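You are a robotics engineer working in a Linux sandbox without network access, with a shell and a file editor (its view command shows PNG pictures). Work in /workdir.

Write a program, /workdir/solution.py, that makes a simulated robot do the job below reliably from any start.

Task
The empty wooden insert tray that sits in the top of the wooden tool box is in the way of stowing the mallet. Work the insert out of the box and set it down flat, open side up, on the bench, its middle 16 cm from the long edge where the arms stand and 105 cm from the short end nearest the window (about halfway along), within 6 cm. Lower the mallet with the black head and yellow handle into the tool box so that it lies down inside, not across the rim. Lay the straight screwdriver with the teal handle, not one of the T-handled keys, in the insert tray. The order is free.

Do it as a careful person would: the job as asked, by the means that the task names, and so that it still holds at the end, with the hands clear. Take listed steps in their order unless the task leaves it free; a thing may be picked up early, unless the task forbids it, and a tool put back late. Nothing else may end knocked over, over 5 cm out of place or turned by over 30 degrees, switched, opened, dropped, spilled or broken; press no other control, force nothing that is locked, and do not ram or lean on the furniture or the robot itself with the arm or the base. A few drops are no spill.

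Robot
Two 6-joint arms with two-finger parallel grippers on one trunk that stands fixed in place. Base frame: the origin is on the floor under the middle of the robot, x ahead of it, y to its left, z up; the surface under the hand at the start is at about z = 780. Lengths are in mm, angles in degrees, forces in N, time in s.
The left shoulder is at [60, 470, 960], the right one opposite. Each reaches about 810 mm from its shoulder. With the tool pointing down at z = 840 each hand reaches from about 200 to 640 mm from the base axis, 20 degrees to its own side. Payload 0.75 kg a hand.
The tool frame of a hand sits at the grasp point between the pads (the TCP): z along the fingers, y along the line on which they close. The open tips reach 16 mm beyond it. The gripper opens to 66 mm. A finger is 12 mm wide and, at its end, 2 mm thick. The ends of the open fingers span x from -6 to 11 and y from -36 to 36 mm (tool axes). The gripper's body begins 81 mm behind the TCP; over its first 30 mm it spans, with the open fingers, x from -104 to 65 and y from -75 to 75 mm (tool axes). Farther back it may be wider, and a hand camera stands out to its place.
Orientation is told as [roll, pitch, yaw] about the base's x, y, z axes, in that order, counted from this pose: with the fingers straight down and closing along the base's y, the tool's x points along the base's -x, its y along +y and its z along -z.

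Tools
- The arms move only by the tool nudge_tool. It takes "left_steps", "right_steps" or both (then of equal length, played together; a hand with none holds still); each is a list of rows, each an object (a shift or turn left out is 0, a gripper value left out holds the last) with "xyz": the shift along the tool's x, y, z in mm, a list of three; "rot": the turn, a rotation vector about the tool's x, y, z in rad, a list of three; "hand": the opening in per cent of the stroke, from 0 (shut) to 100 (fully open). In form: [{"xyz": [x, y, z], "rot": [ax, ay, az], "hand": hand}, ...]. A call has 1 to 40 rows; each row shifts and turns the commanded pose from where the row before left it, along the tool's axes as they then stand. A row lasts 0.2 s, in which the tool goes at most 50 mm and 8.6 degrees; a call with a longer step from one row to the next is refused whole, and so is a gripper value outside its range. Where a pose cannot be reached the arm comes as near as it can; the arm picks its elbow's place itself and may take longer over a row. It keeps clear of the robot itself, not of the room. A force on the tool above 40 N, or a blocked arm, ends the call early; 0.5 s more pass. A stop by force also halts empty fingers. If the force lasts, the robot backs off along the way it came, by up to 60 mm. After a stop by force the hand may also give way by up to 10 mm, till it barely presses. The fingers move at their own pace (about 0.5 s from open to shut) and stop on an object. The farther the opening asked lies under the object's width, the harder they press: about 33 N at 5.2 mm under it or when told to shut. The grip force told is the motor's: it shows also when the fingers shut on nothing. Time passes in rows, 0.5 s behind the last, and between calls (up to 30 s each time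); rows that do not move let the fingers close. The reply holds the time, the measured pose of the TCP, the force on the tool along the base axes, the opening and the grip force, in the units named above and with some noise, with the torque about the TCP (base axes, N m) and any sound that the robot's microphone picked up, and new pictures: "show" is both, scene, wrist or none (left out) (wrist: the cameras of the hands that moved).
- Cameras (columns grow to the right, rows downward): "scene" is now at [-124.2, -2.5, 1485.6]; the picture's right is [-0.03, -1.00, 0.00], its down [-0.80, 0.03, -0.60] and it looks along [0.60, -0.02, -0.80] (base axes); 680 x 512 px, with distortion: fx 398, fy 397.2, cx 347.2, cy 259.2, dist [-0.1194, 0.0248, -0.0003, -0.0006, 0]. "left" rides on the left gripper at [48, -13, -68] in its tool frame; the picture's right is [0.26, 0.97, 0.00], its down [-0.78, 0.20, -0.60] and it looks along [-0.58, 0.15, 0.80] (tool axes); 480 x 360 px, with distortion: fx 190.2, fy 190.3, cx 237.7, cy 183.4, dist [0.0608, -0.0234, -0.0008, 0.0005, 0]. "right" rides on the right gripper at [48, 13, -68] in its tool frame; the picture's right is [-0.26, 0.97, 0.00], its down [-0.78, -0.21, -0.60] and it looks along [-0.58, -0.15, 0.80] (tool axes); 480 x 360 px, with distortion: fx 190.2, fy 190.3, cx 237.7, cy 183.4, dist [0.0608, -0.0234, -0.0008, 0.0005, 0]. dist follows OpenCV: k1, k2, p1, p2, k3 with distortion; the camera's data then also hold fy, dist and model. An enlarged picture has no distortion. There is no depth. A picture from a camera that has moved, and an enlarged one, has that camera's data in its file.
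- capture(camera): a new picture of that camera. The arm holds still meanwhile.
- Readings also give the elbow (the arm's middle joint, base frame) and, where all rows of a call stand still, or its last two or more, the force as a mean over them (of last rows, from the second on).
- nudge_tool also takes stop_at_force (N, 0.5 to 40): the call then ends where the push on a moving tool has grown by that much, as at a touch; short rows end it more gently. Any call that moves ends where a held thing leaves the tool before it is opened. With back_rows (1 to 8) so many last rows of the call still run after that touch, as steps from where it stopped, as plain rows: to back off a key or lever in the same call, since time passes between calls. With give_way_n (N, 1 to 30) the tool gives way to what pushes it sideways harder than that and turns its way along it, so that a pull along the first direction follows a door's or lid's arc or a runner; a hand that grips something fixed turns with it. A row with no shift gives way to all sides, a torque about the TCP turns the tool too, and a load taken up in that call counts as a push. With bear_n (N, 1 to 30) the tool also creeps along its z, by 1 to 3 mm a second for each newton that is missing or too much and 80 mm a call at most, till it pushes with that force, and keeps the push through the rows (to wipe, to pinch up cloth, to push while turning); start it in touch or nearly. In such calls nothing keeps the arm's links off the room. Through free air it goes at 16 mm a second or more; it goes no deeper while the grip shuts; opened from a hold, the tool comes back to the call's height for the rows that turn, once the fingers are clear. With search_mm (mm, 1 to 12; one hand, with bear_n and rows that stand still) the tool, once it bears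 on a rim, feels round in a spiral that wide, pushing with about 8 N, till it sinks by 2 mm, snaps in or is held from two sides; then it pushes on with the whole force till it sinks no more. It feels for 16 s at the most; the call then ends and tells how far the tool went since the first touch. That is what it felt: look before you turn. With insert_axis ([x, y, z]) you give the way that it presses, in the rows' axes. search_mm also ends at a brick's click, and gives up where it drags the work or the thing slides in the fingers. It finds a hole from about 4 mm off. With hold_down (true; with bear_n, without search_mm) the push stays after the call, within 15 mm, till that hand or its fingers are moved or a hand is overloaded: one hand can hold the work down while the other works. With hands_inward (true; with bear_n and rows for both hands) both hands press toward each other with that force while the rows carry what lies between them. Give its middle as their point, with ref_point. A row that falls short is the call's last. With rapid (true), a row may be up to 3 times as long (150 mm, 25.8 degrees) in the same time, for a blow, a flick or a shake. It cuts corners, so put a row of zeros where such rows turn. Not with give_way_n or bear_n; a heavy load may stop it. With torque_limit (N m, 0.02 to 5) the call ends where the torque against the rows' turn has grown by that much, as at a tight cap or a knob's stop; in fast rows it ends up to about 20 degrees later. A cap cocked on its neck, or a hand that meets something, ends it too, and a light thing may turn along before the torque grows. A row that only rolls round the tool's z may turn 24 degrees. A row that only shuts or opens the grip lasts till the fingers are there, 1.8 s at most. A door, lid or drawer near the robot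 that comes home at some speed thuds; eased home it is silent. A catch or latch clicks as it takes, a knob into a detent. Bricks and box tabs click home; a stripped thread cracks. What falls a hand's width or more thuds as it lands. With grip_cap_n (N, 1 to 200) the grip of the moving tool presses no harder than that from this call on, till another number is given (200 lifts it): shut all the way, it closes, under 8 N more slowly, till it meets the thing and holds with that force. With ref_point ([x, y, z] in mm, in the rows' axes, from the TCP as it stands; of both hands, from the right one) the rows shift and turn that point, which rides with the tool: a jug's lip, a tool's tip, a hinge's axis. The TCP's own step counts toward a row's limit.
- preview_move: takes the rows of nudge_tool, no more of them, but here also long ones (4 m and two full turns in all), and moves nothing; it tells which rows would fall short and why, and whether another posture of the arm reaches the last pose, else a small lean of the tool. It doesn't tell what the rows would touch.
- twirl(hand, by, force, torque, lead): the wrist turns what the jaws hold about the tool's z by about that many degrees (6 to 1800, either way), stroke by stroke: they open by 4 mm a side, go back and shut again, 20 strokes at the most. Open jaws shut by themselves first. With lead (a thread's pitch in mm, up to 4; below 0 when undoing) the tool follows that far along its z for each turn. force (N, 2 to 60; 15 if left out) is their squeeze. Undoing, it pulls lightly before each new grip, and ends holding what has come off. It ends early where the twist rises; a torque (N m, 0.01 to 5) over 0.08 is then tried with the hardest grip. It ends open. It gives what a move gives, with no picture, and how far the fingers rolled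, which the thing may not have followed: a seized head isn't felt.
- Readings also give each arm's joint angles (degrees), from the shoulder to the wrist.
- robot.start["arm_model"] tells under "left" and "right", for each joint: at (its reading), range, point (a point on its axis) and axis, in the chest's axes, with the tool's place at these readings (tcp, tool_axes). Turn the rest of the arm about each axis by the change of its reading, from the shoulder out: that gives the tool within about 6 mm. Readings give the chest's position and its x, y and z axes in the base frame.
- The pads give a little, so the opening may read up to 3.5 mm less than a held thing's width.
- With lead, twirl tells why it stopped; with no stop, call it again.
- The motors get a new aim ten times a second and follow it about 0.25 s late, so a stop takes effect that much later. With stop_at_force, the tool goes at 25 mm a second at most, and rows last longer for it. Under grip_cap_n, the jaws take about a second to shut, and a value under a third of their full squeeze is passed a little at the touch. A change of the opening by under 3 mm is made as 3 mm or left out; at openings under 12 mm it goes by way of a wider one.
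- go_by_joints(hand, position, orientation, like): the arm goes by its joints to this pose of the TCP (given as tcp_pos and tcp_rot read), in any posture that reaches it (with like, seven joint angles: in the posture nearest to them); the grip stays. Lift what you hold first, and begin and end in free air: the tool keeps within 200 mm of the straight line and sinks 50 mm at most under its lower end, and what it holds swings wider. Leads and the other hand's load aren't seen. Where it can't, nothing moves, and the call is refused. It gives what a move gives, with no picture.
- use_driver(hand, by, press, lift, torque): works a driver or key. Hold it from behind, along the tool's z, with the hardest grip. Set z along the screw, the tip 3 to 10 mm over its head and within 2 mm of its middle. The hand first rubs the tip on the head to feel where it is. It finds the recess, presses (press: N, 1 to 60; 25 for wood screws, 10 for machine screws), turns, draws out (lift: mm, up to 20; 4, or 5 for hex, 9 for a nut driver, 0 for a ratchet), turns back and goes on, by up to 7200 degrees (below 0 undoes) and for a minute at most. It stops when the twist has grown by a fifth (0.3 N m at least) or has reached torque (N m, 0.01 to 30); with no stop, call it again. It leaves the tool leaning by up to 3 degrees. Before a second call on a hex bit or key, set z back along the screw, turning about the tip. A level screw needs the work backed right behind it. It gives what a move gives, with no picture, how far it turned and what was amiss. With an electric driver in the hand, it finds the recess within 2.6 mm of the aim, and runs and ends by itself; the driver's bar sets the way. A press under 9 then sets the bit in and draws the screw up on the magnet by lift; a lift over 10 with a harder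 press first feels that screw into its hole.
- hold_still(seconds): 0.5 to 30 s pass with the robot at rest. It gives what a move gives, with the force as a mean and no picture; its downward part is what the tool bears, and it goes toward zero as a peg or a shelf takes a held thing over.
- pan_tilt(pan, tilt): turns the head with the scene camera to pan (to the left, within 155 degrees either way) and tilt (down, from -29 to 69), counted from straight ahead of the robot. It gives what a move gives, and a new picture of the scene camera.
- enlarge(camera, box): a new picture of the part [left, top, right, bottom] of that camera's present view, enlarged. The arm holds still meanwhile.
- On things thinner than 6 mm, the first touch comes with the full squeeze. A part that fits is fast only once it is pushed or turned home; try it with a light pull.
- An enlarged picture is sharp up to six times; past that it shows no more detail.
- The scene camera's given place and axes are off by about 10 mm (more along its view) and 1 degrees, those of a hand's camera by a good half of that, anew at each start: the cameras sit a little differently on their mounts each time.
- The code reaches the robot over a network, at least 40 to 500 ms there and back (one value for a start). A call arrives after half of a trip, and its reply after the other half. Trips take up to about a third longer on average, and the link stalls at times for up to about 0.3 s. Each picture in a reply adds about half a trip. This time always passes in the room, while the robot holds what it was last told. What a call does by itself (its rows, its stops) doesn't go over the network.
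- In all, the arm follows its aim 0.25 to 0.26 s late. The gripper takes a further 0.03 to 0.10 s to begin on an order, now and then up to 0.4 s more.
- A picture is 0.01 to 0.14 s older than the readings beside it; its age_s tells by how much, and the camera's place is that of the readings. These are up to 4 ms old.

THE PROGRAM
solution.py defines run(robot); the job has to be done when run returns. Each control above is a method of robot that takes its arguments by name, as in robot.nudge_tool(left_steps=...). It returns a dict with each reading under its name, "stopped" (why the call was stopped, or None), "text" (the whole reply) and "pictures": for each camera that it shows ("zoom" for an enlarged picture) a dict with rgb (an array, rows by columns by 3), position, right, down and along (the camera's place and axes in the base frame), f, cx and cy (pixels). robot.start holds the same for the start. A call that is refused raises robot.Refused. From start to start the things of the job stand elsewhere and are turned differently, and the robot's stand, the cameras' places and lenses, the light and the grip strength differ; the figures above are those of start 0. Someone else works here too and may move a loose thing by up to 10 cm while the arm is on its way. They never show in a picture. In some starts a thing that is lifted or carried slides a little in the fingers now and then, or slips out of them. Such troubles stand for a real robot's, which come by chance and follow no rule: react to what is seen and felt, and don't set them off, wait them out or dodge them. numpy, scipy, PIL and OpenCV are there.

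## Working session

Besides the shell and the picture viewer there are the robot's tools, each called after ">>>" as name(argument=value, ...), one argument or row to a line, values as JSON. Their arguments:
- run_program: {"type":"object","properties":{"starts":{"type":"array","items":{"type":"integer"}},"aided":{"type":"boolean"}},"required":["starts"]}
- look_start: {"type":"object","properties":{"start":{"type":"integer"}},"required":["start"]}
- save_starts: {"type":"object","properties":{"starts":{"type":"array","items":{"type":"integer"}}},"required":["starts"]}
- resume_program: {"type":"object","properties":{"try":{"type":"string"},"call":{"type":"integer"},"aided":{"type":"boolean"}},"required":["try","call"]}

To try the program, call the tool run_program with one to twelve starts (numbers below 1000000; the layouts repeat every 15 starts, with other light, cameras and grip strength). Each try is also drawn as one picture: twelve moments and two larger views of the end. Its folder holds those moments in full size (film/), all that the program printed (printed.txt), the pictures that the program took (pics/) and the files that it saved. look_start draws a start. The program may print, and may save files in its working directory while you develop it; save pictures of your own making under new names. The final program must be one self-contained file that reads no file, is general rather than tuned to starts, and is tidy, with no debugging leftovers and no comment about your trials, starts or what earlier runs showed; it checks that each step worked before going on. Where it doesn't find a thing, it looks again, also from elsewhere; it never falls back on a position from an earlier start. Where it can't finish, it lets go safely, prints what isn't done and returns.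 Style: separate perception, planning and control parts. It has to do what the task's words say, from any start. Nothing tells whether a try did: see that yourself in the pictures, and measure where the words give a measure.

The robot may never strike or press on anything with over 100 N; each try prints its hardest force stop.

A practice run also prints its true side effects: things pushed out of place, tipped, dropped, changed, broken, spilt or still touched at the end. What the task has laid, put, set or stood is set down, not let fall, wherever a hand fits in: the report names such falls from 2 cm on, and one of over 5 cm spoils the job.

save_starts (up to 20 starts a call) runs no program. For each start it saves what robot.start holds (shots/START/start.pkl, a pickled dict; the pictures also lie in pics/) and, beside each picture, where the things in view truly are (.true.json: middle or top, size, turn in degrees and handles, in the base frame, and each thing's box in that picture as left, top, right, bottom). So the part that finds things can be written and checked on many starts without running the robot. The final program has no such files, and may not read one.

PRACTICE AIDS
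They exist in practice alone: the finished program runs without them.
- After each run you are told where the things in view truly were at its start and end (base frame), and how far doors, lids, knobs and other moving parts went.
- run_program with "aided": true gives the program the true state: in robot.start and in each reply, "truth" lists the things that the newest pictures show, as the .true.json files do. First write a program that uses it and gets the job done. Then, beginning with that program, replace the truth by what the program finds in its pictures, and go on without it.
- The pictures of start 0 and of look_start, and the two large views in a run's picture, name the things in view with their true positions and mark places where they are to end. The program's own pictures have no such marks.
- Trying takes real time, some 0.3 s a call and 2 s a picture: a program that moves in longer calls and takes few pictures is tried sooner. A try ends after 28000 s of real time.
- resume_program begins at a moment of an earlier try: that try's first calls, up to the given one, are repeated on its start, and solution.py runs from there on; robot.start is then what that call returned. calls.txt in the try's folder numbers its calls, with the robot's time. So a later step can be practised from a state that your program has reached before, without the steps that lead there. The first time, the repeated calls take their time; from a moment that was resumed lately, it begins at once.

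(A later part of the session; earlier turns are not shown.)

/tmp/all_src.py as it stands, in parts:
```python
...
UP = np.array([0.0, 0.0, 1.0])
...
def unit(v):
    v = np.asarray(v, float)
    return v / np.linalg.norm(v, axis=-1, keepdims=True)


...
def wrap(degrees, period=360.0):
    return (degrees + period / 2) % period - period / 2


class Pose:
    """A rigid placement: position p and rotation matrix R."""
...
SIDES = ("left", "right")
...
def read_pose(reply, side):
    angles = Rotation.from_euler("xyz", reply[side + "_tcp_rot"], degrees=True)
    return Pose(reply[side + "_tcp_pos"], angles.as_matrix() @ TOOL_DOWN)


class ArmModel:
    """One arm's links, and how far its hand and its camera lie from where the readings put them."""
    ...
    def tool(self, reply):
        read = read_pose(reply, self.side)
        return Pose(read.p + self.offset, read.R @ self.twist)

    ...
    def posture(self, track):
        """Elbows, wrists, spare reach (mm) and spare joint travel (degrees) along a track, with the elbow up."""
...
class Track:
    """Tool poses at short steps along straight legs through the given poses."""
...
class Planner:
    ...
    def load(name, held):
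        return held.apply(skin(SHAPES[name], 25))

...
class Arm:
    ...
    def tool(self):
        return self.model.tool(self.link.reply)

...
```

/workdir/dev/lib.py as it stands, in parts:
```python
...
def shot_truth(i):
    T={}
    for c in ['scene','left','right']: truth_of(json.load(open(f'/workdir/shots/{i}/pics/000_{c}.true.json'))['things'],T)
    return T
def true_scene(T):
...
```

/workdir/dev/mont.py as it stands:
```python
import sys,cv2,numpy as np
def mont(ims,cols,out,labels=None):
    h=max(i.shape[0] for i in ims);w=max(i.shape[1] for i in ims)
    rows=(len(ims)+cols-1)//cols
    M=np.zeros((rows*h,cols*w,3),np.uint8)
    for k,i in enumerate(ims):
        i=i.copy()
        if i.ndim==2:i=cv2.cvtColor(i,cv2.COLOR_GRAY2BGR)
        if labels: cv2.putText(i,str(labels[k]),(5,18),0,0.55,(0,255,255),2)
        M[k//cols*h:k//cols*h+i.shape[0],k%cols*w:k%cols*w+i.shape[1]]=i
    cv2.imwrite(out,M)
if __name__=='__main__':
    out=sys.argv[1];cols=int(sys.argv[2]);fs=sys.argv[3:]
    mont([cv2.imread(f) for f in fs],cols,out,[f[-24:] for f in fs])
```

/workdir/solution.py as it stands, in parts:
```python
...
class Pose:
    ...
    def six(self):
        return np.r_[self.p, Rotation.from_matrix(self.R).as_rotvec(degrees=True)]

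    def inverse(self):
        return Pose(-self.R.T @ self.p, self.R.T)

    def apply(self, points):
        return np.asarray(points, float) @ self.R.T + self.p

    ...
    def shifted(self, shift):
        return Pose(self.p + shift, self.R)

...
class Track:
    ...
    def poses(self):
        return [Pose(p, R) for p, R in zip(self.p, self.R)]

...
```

>>> run_program(
  starts=[1,2,3],
)

```text
start 1: the program ran to its end; ended at 194 s after 124 calls; force stops 0; side effects: none; picture: runs/010_start1/film.png
truly, at the start (base frame, mm): tool tray middle [390.0, 69.0, 942.0], turned -90.0 degrees; stone workbench top [850.0, 340.0, 780.0], turned -90.0 degrees; rubber mallet middle [711.0, -275.0, 809.0], turned -140.0 degrees; wooden tool box middle [397.0, -20.0, 869.0], turned -90.0 degrees; teal screwdriver middle [588.0, 289.0, 789.0], turned 91.0 degrees; tool tray top [390.0, 69.0, 934.0], turned -90.0 degrees; adjustable spanner middle [309.0, -85.0, 798.0], turned -89.0 degrees; long T-handle hex key middle [374.0, 50.0, 795.0], turned -96.0 degrees; 13 mm spanner middle [444.0, 34.0, 794.0], turned -78.0 degrees; long red screwdriver middle [485.0, -78.0, 800.0], turned -91.0 degrees
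truly, at the end (base frame, mm): tool tray middle [390.0, 69.0, 942.0], turned -90.0 degrees; stone workbench top [850.0, 340.0, 780.0], turned -90.0 degrees; rubber mallet middle [711.0, -275.0, 809.0], turned -140.0 degrees; wooden tool box middle [397.0, -20.0, 869.0], turned -90.0 degrees; teal screwdriver middle [588.0, 289.0, 789.0], turned 91.0 degrees; tool tray top [390.0, 69.0, 934.0], turned -90.0 degrees; clutch rotor middle [475.0, 725.0, 840.0], turned to -0.0 degrees (shut 0.0, open 360.0); spark plug middle [558.0, -558.0, 791.0], turned -78.0 degrees; primer bulb middle [445.0, 788.0, 873.0], slid to -0.0 (shut 0.0, open 6.0); stripped engine middle [501.0, 747.0, 844.0], turned -90.0 degrees; spark plug middle [597.0, -568.0, 790.0], turned -107.0 degrees; short T-spanner middle [594.0, 560.0, 786.0], turned 18.0 degrees
truly, parts that move: clutch rotor turns from 0 (shut) to 360 (open) degrees: -0 at the start, -0 to -0 on the way, -0 at the end; primer bulb slides from 0 (shut) to 6 (open) mm: -0 at the start, -0 to -0 on the way, -0 at the end; choke lever turns from 0 (shut) to 60 (open) degrees: 0 at the start, 0 to 0 on the way, 0 at the end; clutch drum turns from 0 (shut) to 360 (open) degrees: 0 at the start, 0 to 0 on the way, 0 at the end; clutch rotor turns from 0 (shut) to 360 (open) degrees: 0 at the start, 0 to 0 on the way, 0 at the end; clutch rotor turns from 0 (shut) to 360 (open) degrees: -0 at the start, -0 to -0 on the way, -0 at the end
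every row is in reach
60 5 [-24.   0. -11.] [23.  0.  4.]
60 20 [-22.  -0.  -9.] [22.  0.  4.]
45 5 [-25.  -0. -10.] [23. -1.  6.]
45 20 [-24.  -0. -10.] [24.  0.  6.]
32 5 [-28.  -1. -12.] [24.  0.  5.]
32 20 [-26.   0. -11.] [25.  0.  5.]
22 5 [-30.   0. -14.] [26.  1.  7.]
22 20 [-28.  -0. -12.] [25.  0.  6.]
left guard stopped in row 3 (left hand): the force on the tool changed by as much [-11.  -1. -12.]
left guard stopped in row 3 (left hand): the force on the tool changed by as much [-13.  -1. -13.]
left guard stopped in row 3 (left hand): the force on the tool changed by as much [-14.  -0. -13.]
gbj [-0.96348886  1.04167995 -0.2       ] 0.7717254224547505 , tilt: [-9.0, 47.4]
right guard stopped in row 3 (right hand): the force on the tool changed by as muc [-12.  -1. -11.]
right guard stopped in row 3 (right hand): the force on the tool changed by as muc [-12.  -0. -10.]
right guard stopped in row 3 (right hand): the force on the tool changed by as muc [ -9.   1. -10.]
gbj [-1.06348886 -1.74167995 -0.4       ] 0.588876035984518 , tilt: [-9.0, 47.4]

start 2: the program ran to its end; ended at 192 s after 124 calls; force stops 0; side effects: none; picture: runs/010_start2/film.png
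truly, at the start (base frame, mm): tool tray middle [390.0, 119.0, 942.0], turned -90.0 degrees; stone workbench top [850.0, 390.0, 780.0], turned -90.0 degrees; rubber mallet middle [598.0, -301.0, 809.0], turned -2.0 degrees; wooden tool box middle [397.0, 30.0, 869.0], turned -90.0 degrees; teal screwdriver middle [647.0, 315.0, 789.0], turned 168.0 degrees; tool tray top [390.0, 119.0, 934.0], turned -90.0 degrees; adjustable spanner middle [309.0, -35.0, 798.0], turned -89.0 degrees; long T-handle hex key middle [374.0, 100.0, 795.0], turned -96.0 degrees; 13 mm spanner middle [444.0, 84.0, 794.0], turned -78.0 degrees; long red screwdriver middle [485.0, -28.0, 800.0], turned -91.0 degrees
truly, at the end (base frame, mm): tool tray middle [390.0, 119.0, 942.0], turned -90.0 degrees; stone workbench top [850.0, 390.0, 780.0], turned -90.0 degrees; rubber mallet middle [598.0, -301.0, 809.0], turned -2.0 degrees; wooden tool box middle [397.0, 30.0, 869.0], turned -90.0 degrees; teal screwdriver middle [647.0, 315.0, 789.0], turned 168.0 degrees; tool tray top [390.0, 119.0, 934.0], turned -90.0 degrees; spark plug middle [558.0, -509.0, 791.0], turned -78.0 degrees; spark plug middle [597.0, -518.0, 790.0], turned -107.0 degrees; steel parts tray middle [590.0, -540.0, 791.0], turned -86.0 degrees
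truly, parts that move: clutch rotor turns from 0 (shut) to 360 (open) degrees: -0 at the start, -0 to -0 on the way, -0 at the end; clutch drum turns from 0 (shut) to 360 (open) degrees: 0 at the start, 0 to 0 on the way, 0 at the end; clutch rotor turns from 0 (shut) to 360 (open) degrees: -0 at the start, -0 to -0 on the way, -0 at the end; clutch rotor turns from 0 (shut) to 360 (open) degrees: 0 at the start, 0 to 0 on the way, 0 at the end
every row is in reach
60 5 [-22.  -0. -10.] [21.  1.  4.]
60 20 [-21.   1.  -9.] [21. -0.  5.]
45 5 [-24.  -0. -11.] [22. -1.  5.]
45 20 [-23.  -0. -10.] [22. -0.  5.]
32 5 [-27.  -0. -11.] [24. -0.  6.]
32 20 [-27.   1. -12.] [23.  0.  5.]
22 5 [-29.   1. -13.] [25.  1.  6.]
22 20 [-27.   0. -12.] [24. -1.  6.]
left guard stopped in row 3 (left hand): the force on the tool changed by as much [-12.  -1. -11.]
left guard stopped in row 3 (left hand): the force on the tool changed by as much [-14.  -0. -13.]
left guard stopped in row 3 (left hand): the force on the tool changed by as much [-14.  -1. -13.]
gbj [-0.76348886  1.74167995 -0.5       ] 0.8399199827411283 , tilt: [-7.2, 56.0]
right guard stopped in row 3 (right hand): the force on the tool changed by as muc [-14.  -0. -10.]
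right guard stopped in row 3 (right hand): the force on the tool changed by as muc [-13.   0. -11.]
right guard stopped in row 3 (right hand): the force on the tool changed by as muc [-10.   0. -10.]
gbj [-1.16348886 -0.94167995 -1.1       ] 0.7839647703672448 , tilt: [-7.2, 56.0]

start 3: the program ran to its end; ended at 195 s after 124 calls; force stops 0; side effects: none; picture: runs/010_start3/film.png
truly, at the start (base frame, mm): tool tray middle [340.0, 69.0, 942.0], turned -90.0 degrees; stone workbench top [800.0, 340.0, 780.0], turned -90.0 degrees; rubber mallet middle [561.0, -301.0, 809.0], turned -177.0 degrees; wooden tool box middle [347.0, -20.0, 869.0], turned -90.0 degrees; teal screwdriver middle [621.0, 245.0, 789.0], turned -6.0 degrees; tool tray top [340.0, 69.0, 934.0], turned -90.0 degrees; adjustable spanner middle [259.0, -85.0, 798.0], turned -89.0 degrees; long red screwdriver middle [435.0, -78.0, 800.0], turned -91.0 degrees; 13 mm spanner middle [394.0, 34.0, 794.0], turned -78.0 degrees
truly, at the end (base frame, mm): tool tray middle [340.0, 69.0, 942.0], turned -90.0 degrees; stone workbench top [800.0, 340.0, 780.0], turned -90.0 degrees; rubber mallet middle [561.0, -301.0, 809.0], turned -177.0 degrees; wooden tool box middle [347.0, -20.0, 869.0], turned -90.0 degrees; teal screwdriver middle [621.0, 245.0, 789.0], turned -6.0 degrees; tool tray top [340.0, 69.0, 934.0], turned -90.0 degrees; spark plug middle [508.0, -558.0, 791.0], turned -78.0 degrees; clutch rotor middle [425.0, 725.0, 840.0], turned to -0.0 degrees (shut 0.0, open 360.0); stripped engine middle [451.0, 747.0, 844.0], turned -90.0 degrees; primer bulb middle [395.0, 788.0, 873.0], slid to -0.0 (shut 0.0, open 6.0); spark plug middle [547.0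, -568.0, 790.0], turned -107.0 degrees; short T-spanner middle [544.0, 560.0, 786.0], turned 18.0 degrees; steel parts tray middle [540.0, -590.0, 791.0], turned -86.0 degrees
truly, parts that move: clutch rotor turns from 0 (shut) to 360 (open) degrees: -0 at the start, -0 to -0 on the way, -0 at the end; primer bulb slides from 0 (shut) to 6 (open) mm: -0 at the start, -0 to -0 on the way, -0 at the end; clutch rotor turns from 0 (shut) to 360 (open) degrees: -0 at the start, -0 to -0 on the way, -0 at the end; clutch drum turns from 0 (shut) to 360 (open) degrees: 0 at the start, 0 to 0 on the way, 0 at the end; clutch rotor turns from 0 (shut) to 360 (open) degrees: 0 at the start, 0 to 0 on the way, 0 at the end
every row is in reach
60 5 [-20.  -1.  -8.] [20. -0.  4.]
60 20 [-18.  -1.  -9.] [20.  0.  3.]
45 5 [-21.  -1.  -8.] [21.  1.  4.]
45 20 [-21.   0.  -9.] [20. -1.  5.]
32 5 [-23.  -1. -10.] [22. -0.  4.]
32 20 [-22.  -0. -10.] [21.  1.  4.]
22 5 [-25.  -1. -11.] [23. -1.  5.]
22 20 [-24.  -1. -11.] [22. -1.  5.]
left guard stopped in row 2 (left hand): the force on the tool changed by as much [ 4. -1.  3.]
left guard stopped in row 3 (left hand): the force on the tool changed by as much [-10.   0. -10.]
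left guard stopped in row 3 (left hand): the force on the tool changed by as much [-13.  -1. -11.]
gbj [-1.26348886  1.64167995 -1.3       ] 1.0042174618825956 , tilt: [-2.7, 53.6]
right guard stopped in row 3 (right hand): the force on the tool changed by as muc [-13.  -1. -12.]
right guard stopped in row 3 (right hand): the force on the tool changed by as muc [-15.   1. -13.]
right guard stopped in row 3 (right hand): the force on the tool changed by as muc [-14.   0. -13.]
gbj [-0.86348886 -1.94167995  0.1       ] 0.49207871927954006 , tilt: [-2.7, 53.6]
```

```bash
cd /workdir && cat > dev/t16.py <<'E'
from lib import *
def joints_of(M,t):
    turns=t.R;d=t.p-M.hand*turns[:,:,2]-M.shoulder;span=np.linalg.norm(d,axis=1);s=np.clip(span,100,M.upper+M.fore-.01)
    way=np.arctan2(d[:,1],d[:,0]);lean=np.arccos(d[:,2]/span)-np.arccos((M.upper**2+s**2-M.fore**2)/(2*M.upper*s));bend=np.arccos((s**2-M.upper**2-M.fore**2)/(2*M.upper*M.fore))
    A=Rotation.from_euler("ZY",np.c_[way,lean+bend]).as_matrix().transpose(0,2,1)@turns
    return np.degrees(np.c_[way,lean,bend,np.arctan2(A[:,1,2],A[:,0,2]),np.arccos(A[:,2,2]),np.arctan2(A[:,2,1],-A[:,2,0])])
if __name__=='__main__':
  for run in sys.argv[1:]:
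    L=pickle.load(open(run+'/log.pkl','rb'));st=L['start']
    for side,tag,P,r in L['log']:
        if side!='left':continue
        M=ArmModel(st,side);P=[Pose(*p) for p in P];Q=joints_of(M,Track(P,1e3,1e3));rd=read_pose(r,side);q=joints_of(M,Track([rd]))[0]
        print(f'{tag:9s}',P[-1].p-rd.p,'dq',wrap(Q[-1]-q),'mv',wrap(Q[-1]-Q[max(0,len(Q)-5)]),'q',np.round(q[1:3]),'Fz',r[side+'_force'][2])
E
python dev/t16.py runs/010_start1 | cut -c1-170
```

```text
          [-3.5 -0.8  2.9] dq [-0.6 -1.2  0.5  0.6 -0.4 -0.6] mv [27.7 -5.7  5.7 -0.2 -0.4 27.6] q [-4. 81.] Fz 10.7
big       [ 5.2 -1.9  1.1] dq [-0.8  0.7 -1.   0.9 -0.2 -0.3] mv [ -3.9  10.8  -3.6   0.  -10.9   6.6] q [ 4. 79.] Fz -8.8
small     [ 2.4 -1.9 -0.2] dq [-0.7  0.6 -0.7  0.7  0.2 -0.5] mv [-2.2  3.4 -3.3 -1.9  5.1 -2.9] q [ 9. 74.] Fz -11.3
small     [-2.5  0.4  2.4] dq [-0.4 -1.   0.6  0.7 -0.5 -0.4] mv [ 0.6 -1.6  3.5 -2.  -2.9 -0.5] q [ 9. 76.] Fz 9.1
small     [1.3 0.5 0. ] dq [-0.4  0.2 -0.2  0.8 -0.1 -0.3] mv [ 2.   1.2 -0.8 -0.2  2.7  0.7] q [ 9. 76.] Fz -9.7
big       [ 2.9 -0.3  3.3] dq [-0.4  0.2 -0.7  1.2 -0.2 -0.6] mv [ -0.    9.1  -6.5   5.1 -20.3 -22.6] q [24. 65.] Fz -8.3
small     [-2.1 -0.7 10.5] dq [-0.5 -1.3  0.3  1.1 -0.3 -0.7] mv [-0.1 -1.1  2.8  2.3 -6.2 -2.2] q [24. 68.] Fz 7.2
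small     [-3.9 -1.2 16.1] dq [-0.5 -2.   0.3  1.1 -0.2 -0.3] mv [-2.9 -2.7  3.3  2.  -1.4 -1. ] q [22. 71.] Fz 5.8
small     [-0.7 -0.9 18.2] dq [-0.6 -1.2 -1.2  1.4  0.6 -0.4] mv [-1.3  0.6 -4.1  3.4  4.4 -3.5] q [21. 69.] Fz -8.8
big       [-0.3 -0.   8.5] dq [-0.3 -0.7 -0.7  0.5  0.2  0.3] mv [-14.2  -2.2  -0.   -4.9  18.9   8.4] q [15. 71.] Fz -9.5
small     [-2.1  0.9  6.6] dq [-0.5 -1.2  0.2  0.8 -0.2  0. ] mv [-2.4 -4.5  7.4  2.7 -5.2 -0.9] q [10. 79.] Fz 7.8
small     [-0.4  1.8  2.4] dq [-0.  -0.7  0.4  0.5 -0.4 -0.2] mv [ 3.5  0.4  4.5 -2.  -4.9  4.6] q [ 9. 84.] Fz 7.9
small     [ 2.  -1.4 -0.8] dq [-0.2  0.6 -0.6  0.3  0.2 -0.3] mv [ 0.9  5.5 -7.6 -3.2  3.8  1. ] q [14. 77.] Fz -7.7
big       [-2.5  0.4  9.7] dq [-0.2 -1.2 -0.1  0.5 -0.1  0. ] mv [  7.4  -4.    1.9  -2.3 -10.1  34.6] q [ 8. 79.] Fz 8.7
small     [0.8 0.1 0.2] dq [-0.4 -0.   0.1  1.1 -0.3 -1.1] mv [ 1.   1.1  0.8 -0.2 -3.9 -2. ] q [ 8. 80.] Fz 7.4
small     [-4.5 -1.5  8.1] dq [-0.7 -1.2  0.1  1.   0.3 -0.5] mv [-1.2 -2.2  2.8 -0.5  0.6  1.5] q [ 7. 83.] Fz 5.0
small     [-4.6 -0.9  6.3] dq [-0.7 -1.   0.1  0.9  0.5 -0.6] mv [-1.5 -3.2  0.4  1.8  3.6 -0.8] q [ 4. 83.] Fz 6.4
big       [3.2 0.9 0.2] dq [-0.2  0.6 -0.8  0.9  0.1 -0.8] mv [ 11.1  12.2  -8.8  -0.8   6.8 -13.3] q [17. 74.] Fz -9.2
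small     [ 2.4 -0.9  1.7] dq [-0.6  0.4 -0.7  1.   0.3 -0.5] mv [-1.5  1.6 -2.7  4.9  3.9 -3.7] q [19. 71.] Fz -9.5
small     [-2.8 -1.7 10.8] dq [-0.8 -1.6  0.2  1.2 -0.1 -1.1] mv [-1.8 -7.3 11.6  2.7 -8.1 -5.5] q [14. 81.] Fz 5.3
small     [ 4.8 -2.2  1.9] dq [-0.7  0.7 -1.1  1.   0.1 -0.7] mv [-1.6  2.9 -1.5 -0.7 -1.1 -3.1] q [14. 81.] Fz -5.0
big       [-4.2 -4.5  5.5] dq [-1.5 -1.2  0.3  1.2 -0.1 -1.8] mv [ -9.3 -21.9  16.4  -8.1  -3.7 -20.5] q [-6. 96.] Fz 8.2
small     [-0.4 -0.4  3.8] dq [-0.7 -0.7  0.2  1.2 -0.5 -1. ] mv [ 2.3 -0.   2.4  0.  -3.7 -0.1] q [-6. 99.] Fz 7.7
small     [ 1.4 -3.2 -0.9] dq [-1.1  0.3 -0.1  1.3 -0.4 -0.7] mv [-0.6  1.   0.5  0.6 -2.7  1.4] q [ -6. 100.] Fz 7.0
small     [-0.9 -2.3  5.1] dq [-0.8 -0.8  0.   0.8 -0.4 -0.8] mv [ 8.  -1.1  2.3 -7.  -3.2 12.9] q [ -6. 102.] Fz 6.3
big       [7.  0.7 3.4] dq [-0.2  0.8 -1.3  1.1 -0.3 -0.1] mv [  2.7  16.5 -12.1   6.3 -12.4  21.8] q [ 9. 91.] Fz -4.9
small     [ 3.9 -0.7  2.4] dq [-0.4  0.6 -1.1  1.   0.3 -0.8] mv [ 0.5  0.5 -3.9 -2.4  6.9  6. ] q [ 9. 87.] Fz -7.2
small     [ 3.9 -1.1  2.3] dq [-0.7  0.6 -1.   1.7  0.2 -1.1] mv [-2.2  3.1 -4.9  4.6  4.  -5.6] q [13. 82.] Fz -8.3
small     [ 2.4 -0.1  2.7] dq [-0.2  0.3 -0.9  0.7  0.4 -0.4] mv [ 3.5  1.1 -1.3 -3.3  1.7  5.6] q [14. 81.] Fz -8.2
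big       [ 4.8 -5.6  1.2] dq [-0.4  1.3 -1.9  0.5  0.5 -0.4] mv [-16.6   5.2  -7.6   0.8  -0.5  -6.8] q [16. 76.] Fz -7.9
small     [ 4.1 -2.  -0.5] dq [ 0.   0.8 -0.9  0.1 -0.1  0.4] mv [ 0.8  2.3 -4.2 -1.4  0.1  2.4] q [19. 70.] Fz -9.5
small     [-2.7 -0.9 15.1] dq [-0.5 -1.  -1.   0.7  0.6 -0.4] mv [-1.8 -1.8 -0.5  3.2  3.5 -6.1] q [19. 69.] Fz -8.4
small     [-0.9  0.3 10.4] dq [ 0.2 -0.9 -0.2 -0.6 -0.2  0.7] mv [ 3.   0.   0.9 -8.  -1.2  7.6] q [19. 69.] Fz 1.4
big       [-4.6  2.2  3.7] dq [-0.4 -1.3  0.8  0.6 -0.1 -0.5] mv [ -7.9 -16.   23.7   6.6   2.3 -27.1] q [ 3. 92.] Fz 3.7
small     [-1.1  1.2  5.5] dq [ 0.1 -1.   0.3 -0.3 -0.3  0.5] mv [ 0.8 -0.7  2.1 -5.2 -4.3  4.4] q [ 2. 95.] Fz 6.3
small     [ 0.7  0.4 -2.7] dq [-0.   0.1  0.4  0.3 -0.6 -0. ] mv [ 4.2  1.   3.4 -3.8 -3.7  8.4] q [ 2. 98.] Fz 7.7
small     [-0.6 -0.5 -7.3] dq [-0.1  0.7  0.5 -0.  -0.4  0.2] mv [-0.1  2.2  2.  -0.8 -4.7  0.8] q [  4. 100.] Fz 7.3
          [ 3.6 -0.3  4.1] dq [-0.5  0.4 -1.2  1.7  0.2 -1.1] mv [  5.5   8.  -11.9   3.5   1.   -4. ] q [25. 70.] Fz -6.6
out60/5   [ 3.2 -1.4  2.6] dq [-0.5  0.5 -1.1  1.5  0.2 -0.8] mv [ 0.   3.5 -7.1  0.   3.6  0. ] q [33. 55.] Fz -11.0
in60/5    [-1.9 -1.6 17.5] dq [-0.6 -1.8  0.1  1.6 -0.4 -0.8] mv [ 0.  -3.   6.1  0.  -3.1  0. ] q [26. 72.] Fz 4.0
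out60/20  [ 4.2 -1.7  4.5] dq [-0.6  0.7 -1.7  1.6  0.5 -0.8] mv [  0.    9.  -18.2   0.    9.2   0. ] q [32. 55.] Fz -8.8
in60/20   [-3.1 -1.5 18.9] dq [-0.5 -2.1  0.2  1.5 -0.2 -0.8] mv [ 0.  -9.  18.2  0.  -9.2  0. ] q [26. 72.] Fz 4.3
out45/5   [ 3.8 -1.6  2.8] dq [-0.5  0.7 -1.6  1.4  0.4 -0.5] mv [ 0.   4.3 -8.7  0.   4.4  0. ] q [36. 48.] Fz -10.5
in45/5    [-1.4 -1.2 18.8] dq [-0.5 -1.7 -0.2  1.4 -0.3 -0.7] mv [ 0.  -3.2  6.5  0.  -3.3  0. ] q [28. 67.] Fz 5.5
out45/20  [ 5.7 -1.1  3.3] dq [-0.5  1.2 -2.4  1.3  0.8 -0.5] mv [  0.    9.8 -19.9   0.   10.1   0. ] q [35. 49.] Fz -9.8
in45/20   [-2.2 -1.3 18.2] dq [-0.5 -1.8  0.1  1.4 -0.4 -0.7] mv [  0.   -9.8  19.9   0.  -10.1   0. ] q [28. 67.] Fz 5.5
out32/5   [ 4.4 -1.1  3.4] dq [-0.5  1.  -2.   1.3  0.6 -0.5] mv [ 0.   4.7 -9.6  0.   4.8  0. ] q [39. 42.] Fz -11.7
in32/5    [-1.4 -1.4 19.4] dq [-0.5 -1.7 -0.3  1.4 -0.3 -0.6] mv [ 0.  -3.5  7.   0.  -3.6  0. ] q [31. 62.] Fz 5.1
out32/20  [ 3.2 -2.   3.8] dq [-0.6  0.6 -1.6  1.4  0.4 -0.6] mv [  0.   10.8 -21.9   0.   11.1   0. ] q [39. 42.] Fz -11.3
in32/20   [-2.4 -1.8 17.7] dq [-0.6 -1.8  0.2  1.4 -0.5 -0.7] mv [  0.  -10.8  21.9   0.  -11.1   0. ] q [31. 62.] Fz 5.1
out22/5   [ 3.2 -1.7  3. ] dq [-0.5  0.7 -1.6  1.3  0.4 -0.4] mv [  0.    5.1 -10.3   0.    5.2   0. ] q [42. 36.] Fz -13.5
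in22/5    [-1.2 -1.7 19.1] dq [-0.5 -1.6 -0.3  1.4 -0.3 -0.6] mv [ 0.  -3.7  7.5  0.  -3.8  0. ] q [32. 59.] Fz 6.6
out22/20  [ 5.2 -1.6  2. ] dq [-0.5  1.3 -2.4  1.3  0.6 -0.4] mv [  0.   11.9 -24.    0.   12.2   0. ] q [41. 37.] Fz -12.3
in22/20   [-0.1 -1.7 17.2] dq [-0.5 -1.3 -0.3  1.4 -0.5 -0.6] mv [  0.  -11.9  24.    0.  -12.2   0. ] q [32. 59.] Fz 6.0
          [-2.5 -2.5  7.6] dq [-0.9 -0.8 -0.4  1.   0.5 -0.8] mv [ 0.  -6.3  3.9  0.  14.4  0. ] q [14. 70.] Fz 6.7
up        [ 2.  -2.6  4.2] dq [-0.9  0.4 -1.3  1.1  0.6 -0.8] mv [ 0.   1.1 -7.2  0.   6.1  0. ] q [14. 64.] Fz -12.1
guard     [  2.   -2.5 -32.6] dq [-0.9 -1.   7.6  1.  -7.2 -0.8] mv [ 0.  -0.5  4.5  0.  -4.   0. ] q [14. 64.] Fz -12.5
after     [  2.   -3.4 -12.9] dq [-0.6  0.8  1.3  0.9 -1.7 -0.1] mv [ -7.8   2.7   2.7  -0.5 -14.   10.4] q [14. 74.] Fz 6.7
after     [ 1.1 -1.1  0.3] dq [-0.6 -0.3  0.4  0.9 -0.9 -0.7] mv [10.   0.7 -4.1 -0.4 12.6 -7.4] q [13. 69.] Fz -11.1
up        [ 3.3 -1.5 -5.3] dq [-0.7  0.4  0.5  1.  -0.9 -0.5] mv [ 0.   1.1 -7.2  0.   6.1  0. ] q [14. 62.] Fz -12.2
guard     [  3.1  -1.1 -42.7] dq [-0.7 -1.   9.5  1.1 -8.7 -0.5] mv [ 0.  -0.5  4.5  0.  -4.   0. ] q [14. 63.] Fz -12.7
after     [  3.5  -4.7 -13.6] dq [-0.6  1.2  0.8  0.6 -1.5 -0.3] mv [ -7.8   2.6   3.5  -0.5 -14.7  10.4] q [14. 74.] Fz 8.1
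after     [ 1.3 -0.3  1.2] dq [-0.5 -0.5  0.5  1.  -1.1 -0.7] mv [10.   0.7 -4.1 -0.4 12.6 -7.4] q [13. 69.] Fz -9.9
up        [ 5.  -1.2 -7.5] dq [-0.7  0.6  0.7  1.  -1.3 -0.5] mv [ 0.   1.1 -7.2  0.   6.1  0. ] q [13. 62.] Fz -14.1
guard     [  4.1  -0.9 -46.7] dq [-0.7 -0.8 10.   1.1 -9.1 -0.5] mv [ 0.  -0.5  4.5  0.  -4.   0. ] q [13. 62.] Fz -13.0
after     [  2.7  -4.2 -16.6] dq [-0.7  0.9  1.9  0.8 -2.5 -0.2] mv [ -7.8   2.6   3.5  -0.5 -14.7  10.4] q [14. 73.] Fz 7.8
after     [ 0.3 -0.1 -0.6] dq [-0.5 -0.9  1.3  1.  -1.8 -0.4] mv [10.   0.7 -4.1 -0.4 12.6 -7.4] q [14. 69.] Fz -10.6
after2    [-0.4 -1.9  3.9] dq [-0.2 -0.5  0.3 -0.1 -0.7  0.2] mv [ -7.9   0.    2.3  -0.1 -10.3   8.2] q [16. 75.] Fz 6.8
after2    [-6.4  1.   6.2] dq [ 0.4 -1.5  0.1 -0.2  0.5  0.1] mv [ 9.3 -4.7  0.3 -0.5 13.8 -2.8] q [-4. 81.] Fz 8.1
```

```bash
cd /workdir && cat > dev/t17.py <<'E'
from t16 import *
np.set_printoptions(precision=2)
def axes(M,rd):
    q=np.radians(joints_of(M,Track([rd]))[0]);way,lean,bend=q[:3]
    side=np.array([-np.sin(way),np.cos(way),0]);f=lambda a:np.array([np.sin(a)*np.cos(way),np.sin(a)*np.sin(way),np.cos(a)])
    el=M.shoulder+M.upper*f(lean);wr=el+M.fore*f(lean+bend);fa=f(lean+bend);w2=unit(np.cross(fa,rd.R[:,2]))
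    return np.array([M.shoulder,M.shoulder,el,wr,wr,wr]),np.array([UP,side,side,fa,w2,rd.R[:,2]])
for run in sys.argv[1:]:
  L=pickle.load(open(run+'/log.pkl','rb'));st=L['start']
  for S in SIDES:
    rows=[]
    for side,tag,P,r in L['log']:
        if side!=S:continue
        if tag=='guard':break
        M=ArmModel(st,side);P=[Pose(*p) for p in P];Q=joints_of(M,Track(P,1e3,1e3));rd=read_pose(r,side);q=joints_of(M,Track([rd]))[0]
        pts,ax=axes(M,rd);F=np.array(r[side+'_force']);T=np.array(r[side+'_torque'])
        tau=-(ax*(T+np.cross((rd.p-pts)/1000,F))).sum(1)
        arm=np.hypot(*(rd.p-pts)[:,:2].T)
        rows.append((wrap(Q[-1]-q),tau,wrap(Q[-1]-Q[max(0,len(Q)-5)]),arm))
    dq,tau,mv,arm=map(np.array,zip(*rows))
    print(run,S)
    for j in range(6):
        A=np.c_[tau[:,j],np.ones(len(tau))];c=np.linalg.lstsq(A,dq[:,j],rcond=None)[0];res=dq[:,j]-A@c
        big=np.abs(mv[:,j])>3;sg=np.sign(mv[big,j])
        B=np.c_[sg,np.ones(len(sg))];d=np.linalg.lstsq(B,tau[big,j],rcond=None)[0];e=np.linalg.lstsq(B,dq[big,j],rcond=None)[0]
        print(f'  j{j} deg/Nm {c[0]:.2f} off {c[1]:.2f} res {res.std():.2f} | fric Nm {d[0]:.2f} bias {d[1]:.2f} res {(tau[big,j]-B@d).std():.2f} | dq band {e[0]:.2f} bias {e[1]:.2f} res {(dq[big,j]-B@e).std():.2f}')
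    if S=='left' and run.endswith('1'):
        for j in (1,2):
            o=np.argsort(arm[:,j]);print([(int(arm[i,j]),round(tau[i,j],1)) for i in o if abs(mv[i,j])>3])
E
python dev/t17.py runs/010_start{1,2,3} | cut -c1-900
```

```text
runs/010_start1 left
  j0 deg/Nm 0.31 off -0.49 res 0.26 | fric Nm 0.13 bias -0.03 res 0.27 | dq band 0.20 bias -0.48 res 0.36
  j1 deg/Nm -0.33 off -0.57 res 0.83 | fric Nm -1.45 bias -0.91 res 0.66 | dq band 1.10 bias -0.36 res 0.32
  j2 deg/Nm 0.12 off -0.48 res 0.41 | fric Nm 5.93 bias -0.38 res 0.87 | dq band 0.75 bias -0.59 res 0.44
  j3 deg/Nm -0.59 off 0.98 res 0.48 | fric Nm -0.03 bias 0.06 res 0.15 | dq band 0.40 bias 0.77 res 0.48
  j4 deg/Nm -0.07 off -0.00 res 0.29 | fric Nm -2.54 bias -0.26 res 2.59 | dq band 0.36 bias 0.04 res 0.16
  j5 deg/Nm 1.73 off -0.50 res 0.42 | fric Nm 0.00 bias 0.00 res 0.04 | dq band 0.32 bias -0.45 res 0.43
[(263, np.float64(-0.0)), (332, np.float64(-1.3)), (334, np.float64(-1.2)), (349, np.float64(0.9)), (382, np.float64(0.6)), (402, np.float64(0.6)), (402, np.float64(-1.2)), (403, np.float64(0.4)), (413, np.float64(0.7)), (422, np.float64(0.4)), (434, np.float64(0.9)), (442, np.float64(-2.2)), (460, np.float64(-1.4)), (469, np.float64(-1.9)), (496, np.float64(-1.8)), (508, np.float64(-2.5)), (553, np.float64(0.1)), (554, np.float64(0.3)), (556, np.float64(-1.5)), (566, np.float64(0.8)), (567, np.float64(0.7)), (577, np.float64(0.3)), (578, np.float64(0.4)), (584, np.float64(0.7)), (585, np.float64(1.0)), (590, np.float64(-2.3)), (591, np.float64(-3.4)), (602, np.float64(-2.6)), (604, np.float64(-2.9)), (614, np.float64(-3.2)), (615, np.float64(-3.2)), (622, np.float64(-3.6)), (624, np.float64(-4.0))]
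[(287, np.float64(4.5)), (288, np.float64(-5.3)), (290, np.float64(4.4)), (309, np.float64(-5.4)), (326, np.float64(-5.3)), (330, np.float64(-5.3)), (330, np.float64(5.6)), (331, np.float64(5.6)), (332, np.float64(5.0)), (350, np.float64(5.6)), (353, np.float64(-5.9)), (380, np.float64(5.2)), (385, np.float64(5.0)), (386, np.float64(-6.7)), (391, np.float64(4.2)), (400, np.float64(-4.1)), (402, np.float64(5.9)), (403, np.float64(-6.0)), (409, np.float64(-5.7)), (414, np.float64(-6.2)), (414, np.float64(-5.4)), (419, np.float64(5.8)), (419, np.float64(5.8)), (420, np.float64(-8.0)), (420, np.float64(-6.7)), (420, np.float64(-7.5)), (421, np.float64(6.1)), (421, np.float64(6.3)), (421, np.float64(6.0)), (422, np.float64(6.6)), (422, np.float64(6.0)), (422, np.float64(6.2)), (423, np.float64(-7.3)), (423, np.float64(-7.6)), (425, np.float64(-7.2)), (425, np.float64(-5.9)), (425, np.float64(
runs/010_start1 right
  j0 deg/Nm 0.42 off 0.49 res 0.32 | fric Nm 0.20 bias 0.01 res 0.30 | dq band 0.18 bias 0.43 res 0.23
  j1 deg/Nm -0.02 off -0.35 res 0.92 | fric Nm -0.38 bias -0.58 res 1.24 | dq band 1.02 bias -0.28 res 0.28
  j2 deg/Nm 0.11 off -0.03 res 0.29 | fric Nm 4.71 bias -0.41 res 0.72 | dq band 0.50 bias 0.02 res 0.27
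  j3 deg/Nm -0.49 off -0.73 res 0.40 | fric Nm -0.06 bias -0.03 res 0.20 | dq band 0.21 bias -0.65 res 0.35
  j4 deg/Nm -0.04 off -0.17 res 0.41 | fric Nm -1.12 bias -0.28 res 2.08 | dq band 0.43 bias -0.28 res 0.30
  j5 deg/Nm 4.50 off 0.36 res 0.38 | fric Nm 0.03 bias 0.01 res 0.03 | dq band 0.33 bias 0.47 res 0.30
runs/010_start2 left
  j0 deg/Nm 0.16 off -0.44 res 0.21 | fric Nm 0.17 bias 0.16 res 0.22 | dq band 0.11 bias -0.43 res 0.28
  j1 deg/Nm -0.29 off -0.64 res 0.83 | fric Nm -1.48 bias -0.88 res 0.68 | dq band 1.08 bias -0.56 res 0.34
  j2 deg/Nm 0.12 off -0.46 res 0.26 | fric Nm 5.74 bias -0.40 res 0.91 | dq band 0.70 bias -0.49 res 0.26
  j3 deg/Nm -0.19 off 0.93 res 0.35 | fric Nm -0.02 bias 0.07 res 0.14 | dq band 0.29 bias 0.86 res 0.43
  j4 deg/Nm -0.06 off -0.02 res 0.38 | fric Nm -2.33 bias -0.26 res 2.52 | dq band 0.43 bias 0.02 res 0.18
  j5 deg/Nm 0.65 off -0.37 res 0.40 | fric Nm 0.02 bias 0.00 res 0.04 | dq band 0.30 bias -0.42 res 0.33
runs/010_start2 right
  j0 deg/Nm 0.21 off 0.61 res 0.31 | fric Nm 0.11 bias 0.07 res 0.24 | dq band -0.01 bias 0.64 res 0.22
  j1 deg/Nm -0.13 off -0.32 res 0.75 | fric Nm -0.39 bias -0.61 res 1.26 | dq band 0.88 bias -0.17 res 0.24
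  j2 deg/Nm 0.12 off -0.08 res 0.22 | fric Nm 4.55 bias -0.44 res 0.53 | dq band 0.62 bias -0.09 res 0.19
  j3 deg/Nm -0.14 off -0.86 res 0.44 | fric Nm -0.05 bias -0.06 res 0.15 | dq band 0.25 bias -0.85 res 0.46
  j4 deg/Nm -0.05 off -0.39 res 0.46 | fric Nm -0.97 bias -0.33 res 1.99 | dq band 0.56 bias -0.53 res 0.19
  j5 deg/Nm 1.73 off 0.53 res 0.39 | fric Nm 0.02 bias -0.00 res 0.04 | dq band 0.19 bias 0.63 res 0.25
runs/010_start3 left
  j0 deg/Nm 0.19 off -0.39 res 0.22 | fric Nm 0.21 bias 0.02 res 0.18 | dq band 0.17 bias -0.35 res 0.21
  j1 deg/Nm -0.22 off -0.63 res 1.03 | fric Nm -1.07 bias -0.80 res 0.60 | dq band 1.06 bias -0.62 res 0.64
  j2 deg/Nm 0.11 off -0.12 res 0.57 | fric Nm 4.89 bias -0.22 res 0.78 | dq band 0.58 bias -0.08 res 0.65
  j3 deg/Nm -0.27 off 0.81 res 0.40 | fric Nm -0.03 bias 0.02 res 0.12 | dq band 0.41 bias 0.75 res 0.43
  j4 deg/Nm -0.06 off -0.19 res 0.44 | fric Nm -1.97 bias -0.22 res 2.22 | dq band 0.33 bias -0.19 res 0.37
  j5 deg/Nm -0.52 off -0.35 res 0.38 | fric Nm 0.01 bias 0.01 res 0.05 | dq band 0.26 bias -0.43 res 0.39
runs/010_start3 right
  j0 deg/Nm 0.25 off 0.59 res 0.30 | fric Nm 0.19 bias 0.06 res 0.28 | dq band 0.09 bias 0.60 res 0.23
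  j1 deg/Nm -0.08 off -0.36 res 0.80 | fric Nm -0.51 bias -0.69 res 1.49 | dq band 0.84 bias -0.16 res 0.36
  j2 deg/Nm 0.11 off -0.17 res 0.26 | fric Nm 5.33 bias -0.49 res 0.67 | dq band 0.58 bias -0.21 res 0.24
  j3 deg/Nm -0.39 off -0.76 res 0.40 | fric Nm -0.05 bias -0.07 res 0.13 | dq band 0.27 bias -0.77 res 0.38
  j4 deg/Nm -0.04 off -0.28 res 0.31 | fric Nm -1.53 bias -0.28 res 2.20 | dq band 0.30 bias -0.38 res 0.22
  j5 deg/Nm 3.78 off 0.59 res 0.34 | fric Nm 0.03 bias 0.01 res 0.04 | dq band 0.24 bias 0.71 res 0.29
```

```bash
cd /workdir && cp runs/009_start1/log.pkl /tmp/log9.pkl && cat > dev/exp_lift.py <<'E'

def run(robot):
    side='right';last=robot.start
    home=read_pose(last,side);aim=home.shifted((5,0,3));sh=np.array([60,-470,960.])
    inward=unit((sh-home.p)*[1,1,0])
    def go(target,pace,tag):
        nonlocal aim
        P=Track([aim,target],*pace).poses();steps=[(a.inverse()@b).six() for a,b in zip(P,P[1:])]
        r=robot.nudge_tool(right_steps=[{"xyz":x[:3].tolist(),"rot":np.radians(x[3:]).tolist()} for x in steps])
        rd=read_pose(r,side);aim=rd if r['stopped'] else target
        d=rd.p-home.p
        print(tag,(r['stopped'] or '')[:17],f"in {d@inward:.0f} up {d[2]:.0f} lead {(aim.p-rd.p)@inward:.0f},{(aim.p-rd.p)[2]:.0f} sp {606-np.linalg.norm(rd.apply((0,0,-200))-sh):.0f} F {-np.array(r['right_force'])@inward:.0f},{r['right_force'][2]:.0f}")
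    base=aim
    for i in range(1,7): go(base.shifted(UP*14*i),(5,2),'up')
    go(base,(8,2),'back')
    for i in range(1,7): go(base.shifted(UP*(16*i)+inward*8*i),(5,2),'diag')
    go(base,(8,2),'back')
    go(base.shifted(UP*100+inward*50),(10,2),'diag10')
    go(base,(8,2),'back')
    go(base.shifted(UP*100+inward*50),(20,2),'diag20')
    go(base,(8,2),'back')
    go(base.shifted(UP*90),(20,2),'up20')
    go(base.shifted(UP*120+inward*80),(20,2),'in20')
    go(base.shifted(UP*60),(20,2),'out20')
    go(base,(8,2),'back')
E
cat src/*.py dev/exp_lift.py > solution.py; sed -n 98,102p runs/009_start1/calls.txt | cut -c1-150
```

```text
98 157.3 s nudge_tool
99 159.3 s nudge_tool
100 160.5 s nudge_tool
101 161.5 s nudge_tool
102 162.5 s nudge_tool
```

>>> resume_program(
  try="009_start1",
  call=100,
)

```text
start 1: the program ran to its end; ended at 195 s after 22 calls; force stops 7, the hardest at 40 N; side effects: mallet is still touched; mallet does not stay where it was left; picture: runs/011_start1/film.png
truly, at the start (base frame, mm): tool tray middle [390.0, 69.0, 942.0], turned -90.0 degrees; stone workbench top [850.0, 340.0, 780.0], turned -90.0 degrees; rubber mallet middle [711.0, -275.0, 809.0], turned -140.0 degrees; wooden tool box middle [397.0, -20.0, 869.0], turned -90.0 degrees; teal screwdriver middle [588.0, 289.0, 789.0], turned 91.0 degrees; tool tray top [390.0, 69.0, 934.0], turned -90.0 degrees; adjustable spanner middle [309.0, -85.0, 798.0], turned -89.0 degrees; long T-handle hex key middle [374.0, 50.0, 795.0], turned -96.0 degrees; 13 mm spanner middle [444.0, 34.0, 794.0], turned -78.0 degrees; long red screwdriver middle [485.0, -78.0, 800.0], turned -91.0 degrees
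truly, at the end (base frame, mm): tool tray middle [398.0, 328.0, 794.0], turned -90.0 degrees; stone workbench top [850.0, 340.0, 780.0], turned -90.0 degrees; rubber mallet middle [720.0, -274.0, 824.0], turned -139.0 degrees; wooden tool box middle [397.0, -20.0, 869.0], turned -90.0 degrees; teal screwdriver middle [588.0, 289.0, 789.0], turned 91.0 degrees; tool tray top [398.0, 328.0, 786.0], turned -90.0 degrees; spark plug middle [597.0, -568.0, 790.0], turned -107.0 degrees; spark plug middle [558.0, -558.0, 791.0], turned -78.0 degrees; steel parts tray middle [590.0, -590.0, 791.0], turned -86.0 degrees; long red screwdriver middle [485.0, -78.0, 800.0], turned -91.0 degrees; long T-spanner middle [752.0, 36.0, 796.0], turned 16.0 degrees; 4.5 mm T-handle hex key middle [716.0, 18.0, 785.0], turned -80.0 degrees; 3 mm T-handle hex key middle [764.0, 2.0, 787.0], turned -117.0 degrees; small screwdriver middle [645.0, 99.0, 786.0], turned 162.0 degrees; 13 mm spanner middle [444.0, 34.0, 794.0], turned -78.0 degrees; clutch rotor middle [475.0, 725.0, 840.0], turned to -0.0 degrees (shut 0.0, open 360.0)
truly, parts that move: clutch rotor turns from 0 (shut) to 360 (open) degrees: -0 at the start, -0 to -0 on the way, -0 at the end; primer bulb slides from 0 (shut) to 6 (open) mm: -0 at the start, -0 to -0 on the way, -0 at the end; choke lever turns from 0 (shut) to 60 (open) degrees: 0 at the start, 0 to 0 on the way, 0 at the end; clutch drum turns from 0 (shut) to 360 (open) degrees: 0 at the start, 0 to 0 on the way, 0 at the end; clutch rotor turns from 0 (shut) to 360 (open) degrees: -0 at the start, -0 to -0 on the way, -0 at the end; clutch rotor turns from 0 (shut) to 360 (open) degrees: 0 at the start, 0 to 0 on the way, 0 at the end
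up  in 3 up 1 lead -8,16 sp 33 F -20,-5
up  in 4 up 7 lead -8,24 sp 31 F -13,-6
up  in 7 up 9 lead -12,36 sp 30 F -7,-10
up  in 9 up 15 lead -13,44 sp 29 F 5,-15
up  in 9 up 22 lead -14,51 sp 27 F 7,-17
up  in 10 up 31 lead -15,56 sp 24 F 14,-17
back stopped in row 3  in 11 up 30 lead 0,0 sp 25 F -19,-4
diag  in 6 up 1 lead -3,18 sp 34 F 29,-7
diag stopped in row 4  in 17 up 2 lead 0,0 sp 40 F -28,-2
diag stopped in row 9  in 25 up 2 lead 0,0 sp 45 F -27,-1
diag  in 31 up 40 lead -4,27 sp 53 F 31,-10
diag  in 38 up 57 lead -3,26 sp 58 F 29,-11
diag  in 44 up 72 lead -1,28 sp 62 F 29,-10
back  in -5 up 5 lead 0,-2 sp 29 F -32,-1
diag10 stopped in row 6  in 20 up 2 lead 0,0 sp 42 F -28,-2
back  in -4 up 3 lead -0,-0 sp 28 F -32,0
diag20 stopped in row 4  in 21 up 2 lead 0,0 sp 43 F -25,-1
back  in -3 up 4 lead -1,-1 sp 30 F -30,0
up20  in 1 up 51 lead -6,42 sp 17 F 9,-15
in20 stopped in row 2  in 6 up 43 lead 0,0 sp 18 F -29,-3
out20 stopped in row 3  in 3 up 29 lead 0,0 sp 21 F -34,-4
back  in -8 up 8 lead 4,-5 sp 27 F 15,3
```

```bash
cd /workdir && cat dev/t8.py && cat > dev/t18.py <<'E'
from lib import *
for i in range(15):
    st=pickle.load(open(f'shots/{i}/start.pkl','rb'));T=shot_truth(i)
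    for k in (15,30):
        if i+k<40:
            for n,t in shot_truth(i+k).items(): T.setdefault(n,t)
    s=true_scene(T);out=f'{i:2d}'
    for name,picks,side in (('mallet',mallet_picks,'right'),('mallet',far_mallet_picks,'right'),('screwdriver',driver_picks,'left')):
        if name not in s.poses: out+=' | -';continue
        M=ArmModel(st,side);best={}
        for p in picks(s):
            sp=M.posture(Track([p.ready,p.tool,p.carried],100.))[2].min();tl=int(round(np.degrees(np.arccos(-p.tool.R[2,2]))/10)*10)
            best[tl]=max(best.get(tl,-999),int(sp))
        out+=f' | {s.poses[name].p[:2]} {s.poses[name].yaw:.0f} '*(picks is not far_mallet_picks)+' '+str([best[k] for k in sorted(best)])
    print(out)
E
python dev/t18.py
```

```text
from lib import *
import time
for i in (map(int,sys.argv[1:]) if len(sys.argv)>1 else range(15)):
    st=pickle.load(open(f'shots/{i}/start.pkl','rb'));s=true_scene(shot_truth(i))
    steps=[('tray','right',tray_pulls,None),('tray','left',tray_picks,tray_places),('mallet','right',mallet_picks,mallet_places),('screwdriver','left',driver_picks,driver_places)]
    while steps:
        name,h,picks,places=steps.pop(0)
        t0=time.time();M=ArmModel(st,h);P=Planner(M,s);park=leaning_tool(M.shoulder+(240,50*np.sign(M.shoulder[1]),190),180)
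        pick,price=P.best_pick(name,picks,places)
        if pick is None:
            print(i,name,'NONE',round(time.time()-t0,1))
            if picks is mallet_picks and not getattr(s,'again',0): s.again=1;steps[:0]=[(name,h,far_mallet_picks,mallet_rests),(name,h,picks,places)]
            continue
        r1=P.route(park,pick.ready,66)
        if places is None:
            print(i,'pull',f'{price:.2f}',desc(pick.tool),r1 and len(r1));s.poses[name]=s.poses[name].shifted(pick.shift);continue
        place,pp=P.best_place(name,pick.held,places);pe=P.pick_ease(name,pick,-9);g=pick.held.inverse()
        r2=P.route(pick.carried,place.above@g,20,name,pick.held);s.poses[name]=place.rest;r3=P.route(place.above@g,park,40)
        print(i,name[:4],f'{price:.2f} pe {pe:.2f} le {1+place.cost-pp:.2f}',desc(pick.tool),'->',desc(place.rest@g),(place.rest.p-s.tray_goal)[:2] if name=='tray' else f'c{place.cost:.2f}',[r and len(r) for r in(r1,r2,r3)],round(time.time()-t0,1))
 0 | [ 602.6 -320.4] -160  [119, 158, 192, 205, 188] [119, 158, 192, 205, 213, 212] | [491.3 291.5] 89  [136, 191, 212, 216, 220]
 1 | [ 611.  -358.9] 40  [-12, 21, 52, 80, -165] [-12, 21, 60, 103, 119, 132] | [588.7 246.5] 91  [32, 86, 114, 158, 178]/workdir/dev/t18.py:12: RuntimeWarning: invalid value encountered in arccos
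  sp=M.posture(Track([p.ready,p.tool,p.carried],100.))[2].min();tl=int(round(np.degrees(np.arccos(-p.tool.R[2,2]))/10)*10)
Traceback (most recent call last):
  File "/workdir/dev/t18.py", line 12, in <module>
    sp=M.posture(Track([p.ready,p.tool,p.carried],100.))[2].min();tl=int(round(np.degrees(np.arccos(-p.tool.R[2,2]))/10)*10)
                                                                         ~~~~~^^^^^^^^^^^^^^^^^^^^^^^^^^^^^^^^^^^^^^^^^^
ValueError: cannot convert float NaN to integer
```

```bash
cd /workdir && sed -i 's/np.arccos(-p.tool.R\[2,2\])/np.arccos(min(1,-p.tool.R[2,2]))/' dev/t18.py && python dev/t18.py
```

```text
 0 | [ 602.6 -320.4] -160  [119, 158, 192, 205, 188] [119, 158, 192, 205, 213, 212] | [491.3 291.5] 89  [136, 191, 212, 216, 220]
 1 | [ 611.  -358.9] 40  [-12, 21, 52, 80, -165] [-12, 21, 60, 103, 119, 132] | [588.7 246.5] 91  [32, 86, 114, 158, 178]
 2 | [ 728.4 -305.6] 178  [-5, 29, 61, 91, 105] [-5, 29, 61, 94, 133, 142] | [688.6 306.2] 168  [-27, 25, 56, 99, 126]
 3 | [ 430.7 -307.8] 3  [137, 176, 208, 204, -19] [137, 176, 208, 211, 211, 199] | [578.7 249.4] -6  [51, 105, 135, 179, 206]
 4 | [ 547.4 -283.9] -12  [28, 62, 91, 118, -119] [28, 62, 103, 144, 165, 178] | [652.  318.5] 90  [-7, 47, 70, 111, 126]
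 5 | [ 702.6 -414.1] 168  [35, 71, 102, 132, 146] [35, 71, 104, 136, 177, 186] | [547.  338.5] -115  [94, 149, 173, 209, 205]
 6 | [ 642.1 -308.2] -165  [80, 118, 152, 184, 200] [80, 118, 152, 184, 201, 198] | [653.6 256.1] -147  [-18, 35, 65, 108, 135]
 7 | [ 439.7 -316.8] 3  [132, 171, 203, 206, -25] [132, 171, 203, 211, 210, 198] | [620.1 309.6] 68  [16, 70, 95, 128, 140]
 8 | [ 576.5 -138.9] 7  [-64, -29, 1, 30, -220] [-64, -29, 7, 51, 65, 78] | [578.7 387.3] -95  [72, 125, 151, 182, 194]
 9 | [ 489.5 -342.7] 10  [93, 132, 166, 199, -70] [93, 132, 166, 205, 206, 209] | [717.  263.5] -148  [-74, -21, 9, 51, 79]
10 | [ 457.9 -290.7] -18  [115, 147, 173, 197, -20] [115, 147, 193, 206, 207, 148] | [722.3 229.7] -175  [-84, -30, 0, 42, 68]
11 | [ 476.8 -360.1] 4  [110, 149, 183, 205, -52] [110, 149, 183, 207, 207, 205] | [668.7 266.1] 106  [-30, 23, 53, 97, 123]
12 | [ 549.6 -346.4] -2  [39, 77, 110, 141, -122] [39, 77, 110, 155, 163, 171] | [611.6 235.9] -127  [3, 58, 81, 122, 137]
13 | [ 720.6 -391.6] 166  [13, 48, 78, 107, 121] [13, 48, 85, 116, 157, 169] | [561.2 378.5] -128  [97, 151, 181, 209, 209]
14 | [ 682.3 -323.8] 177  [41, 77, 109, 139, 153] [41, 77, 110, 142, 183, 191] | [595.8 284.3] -156  [47, 101, 131, 175, 202]
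```

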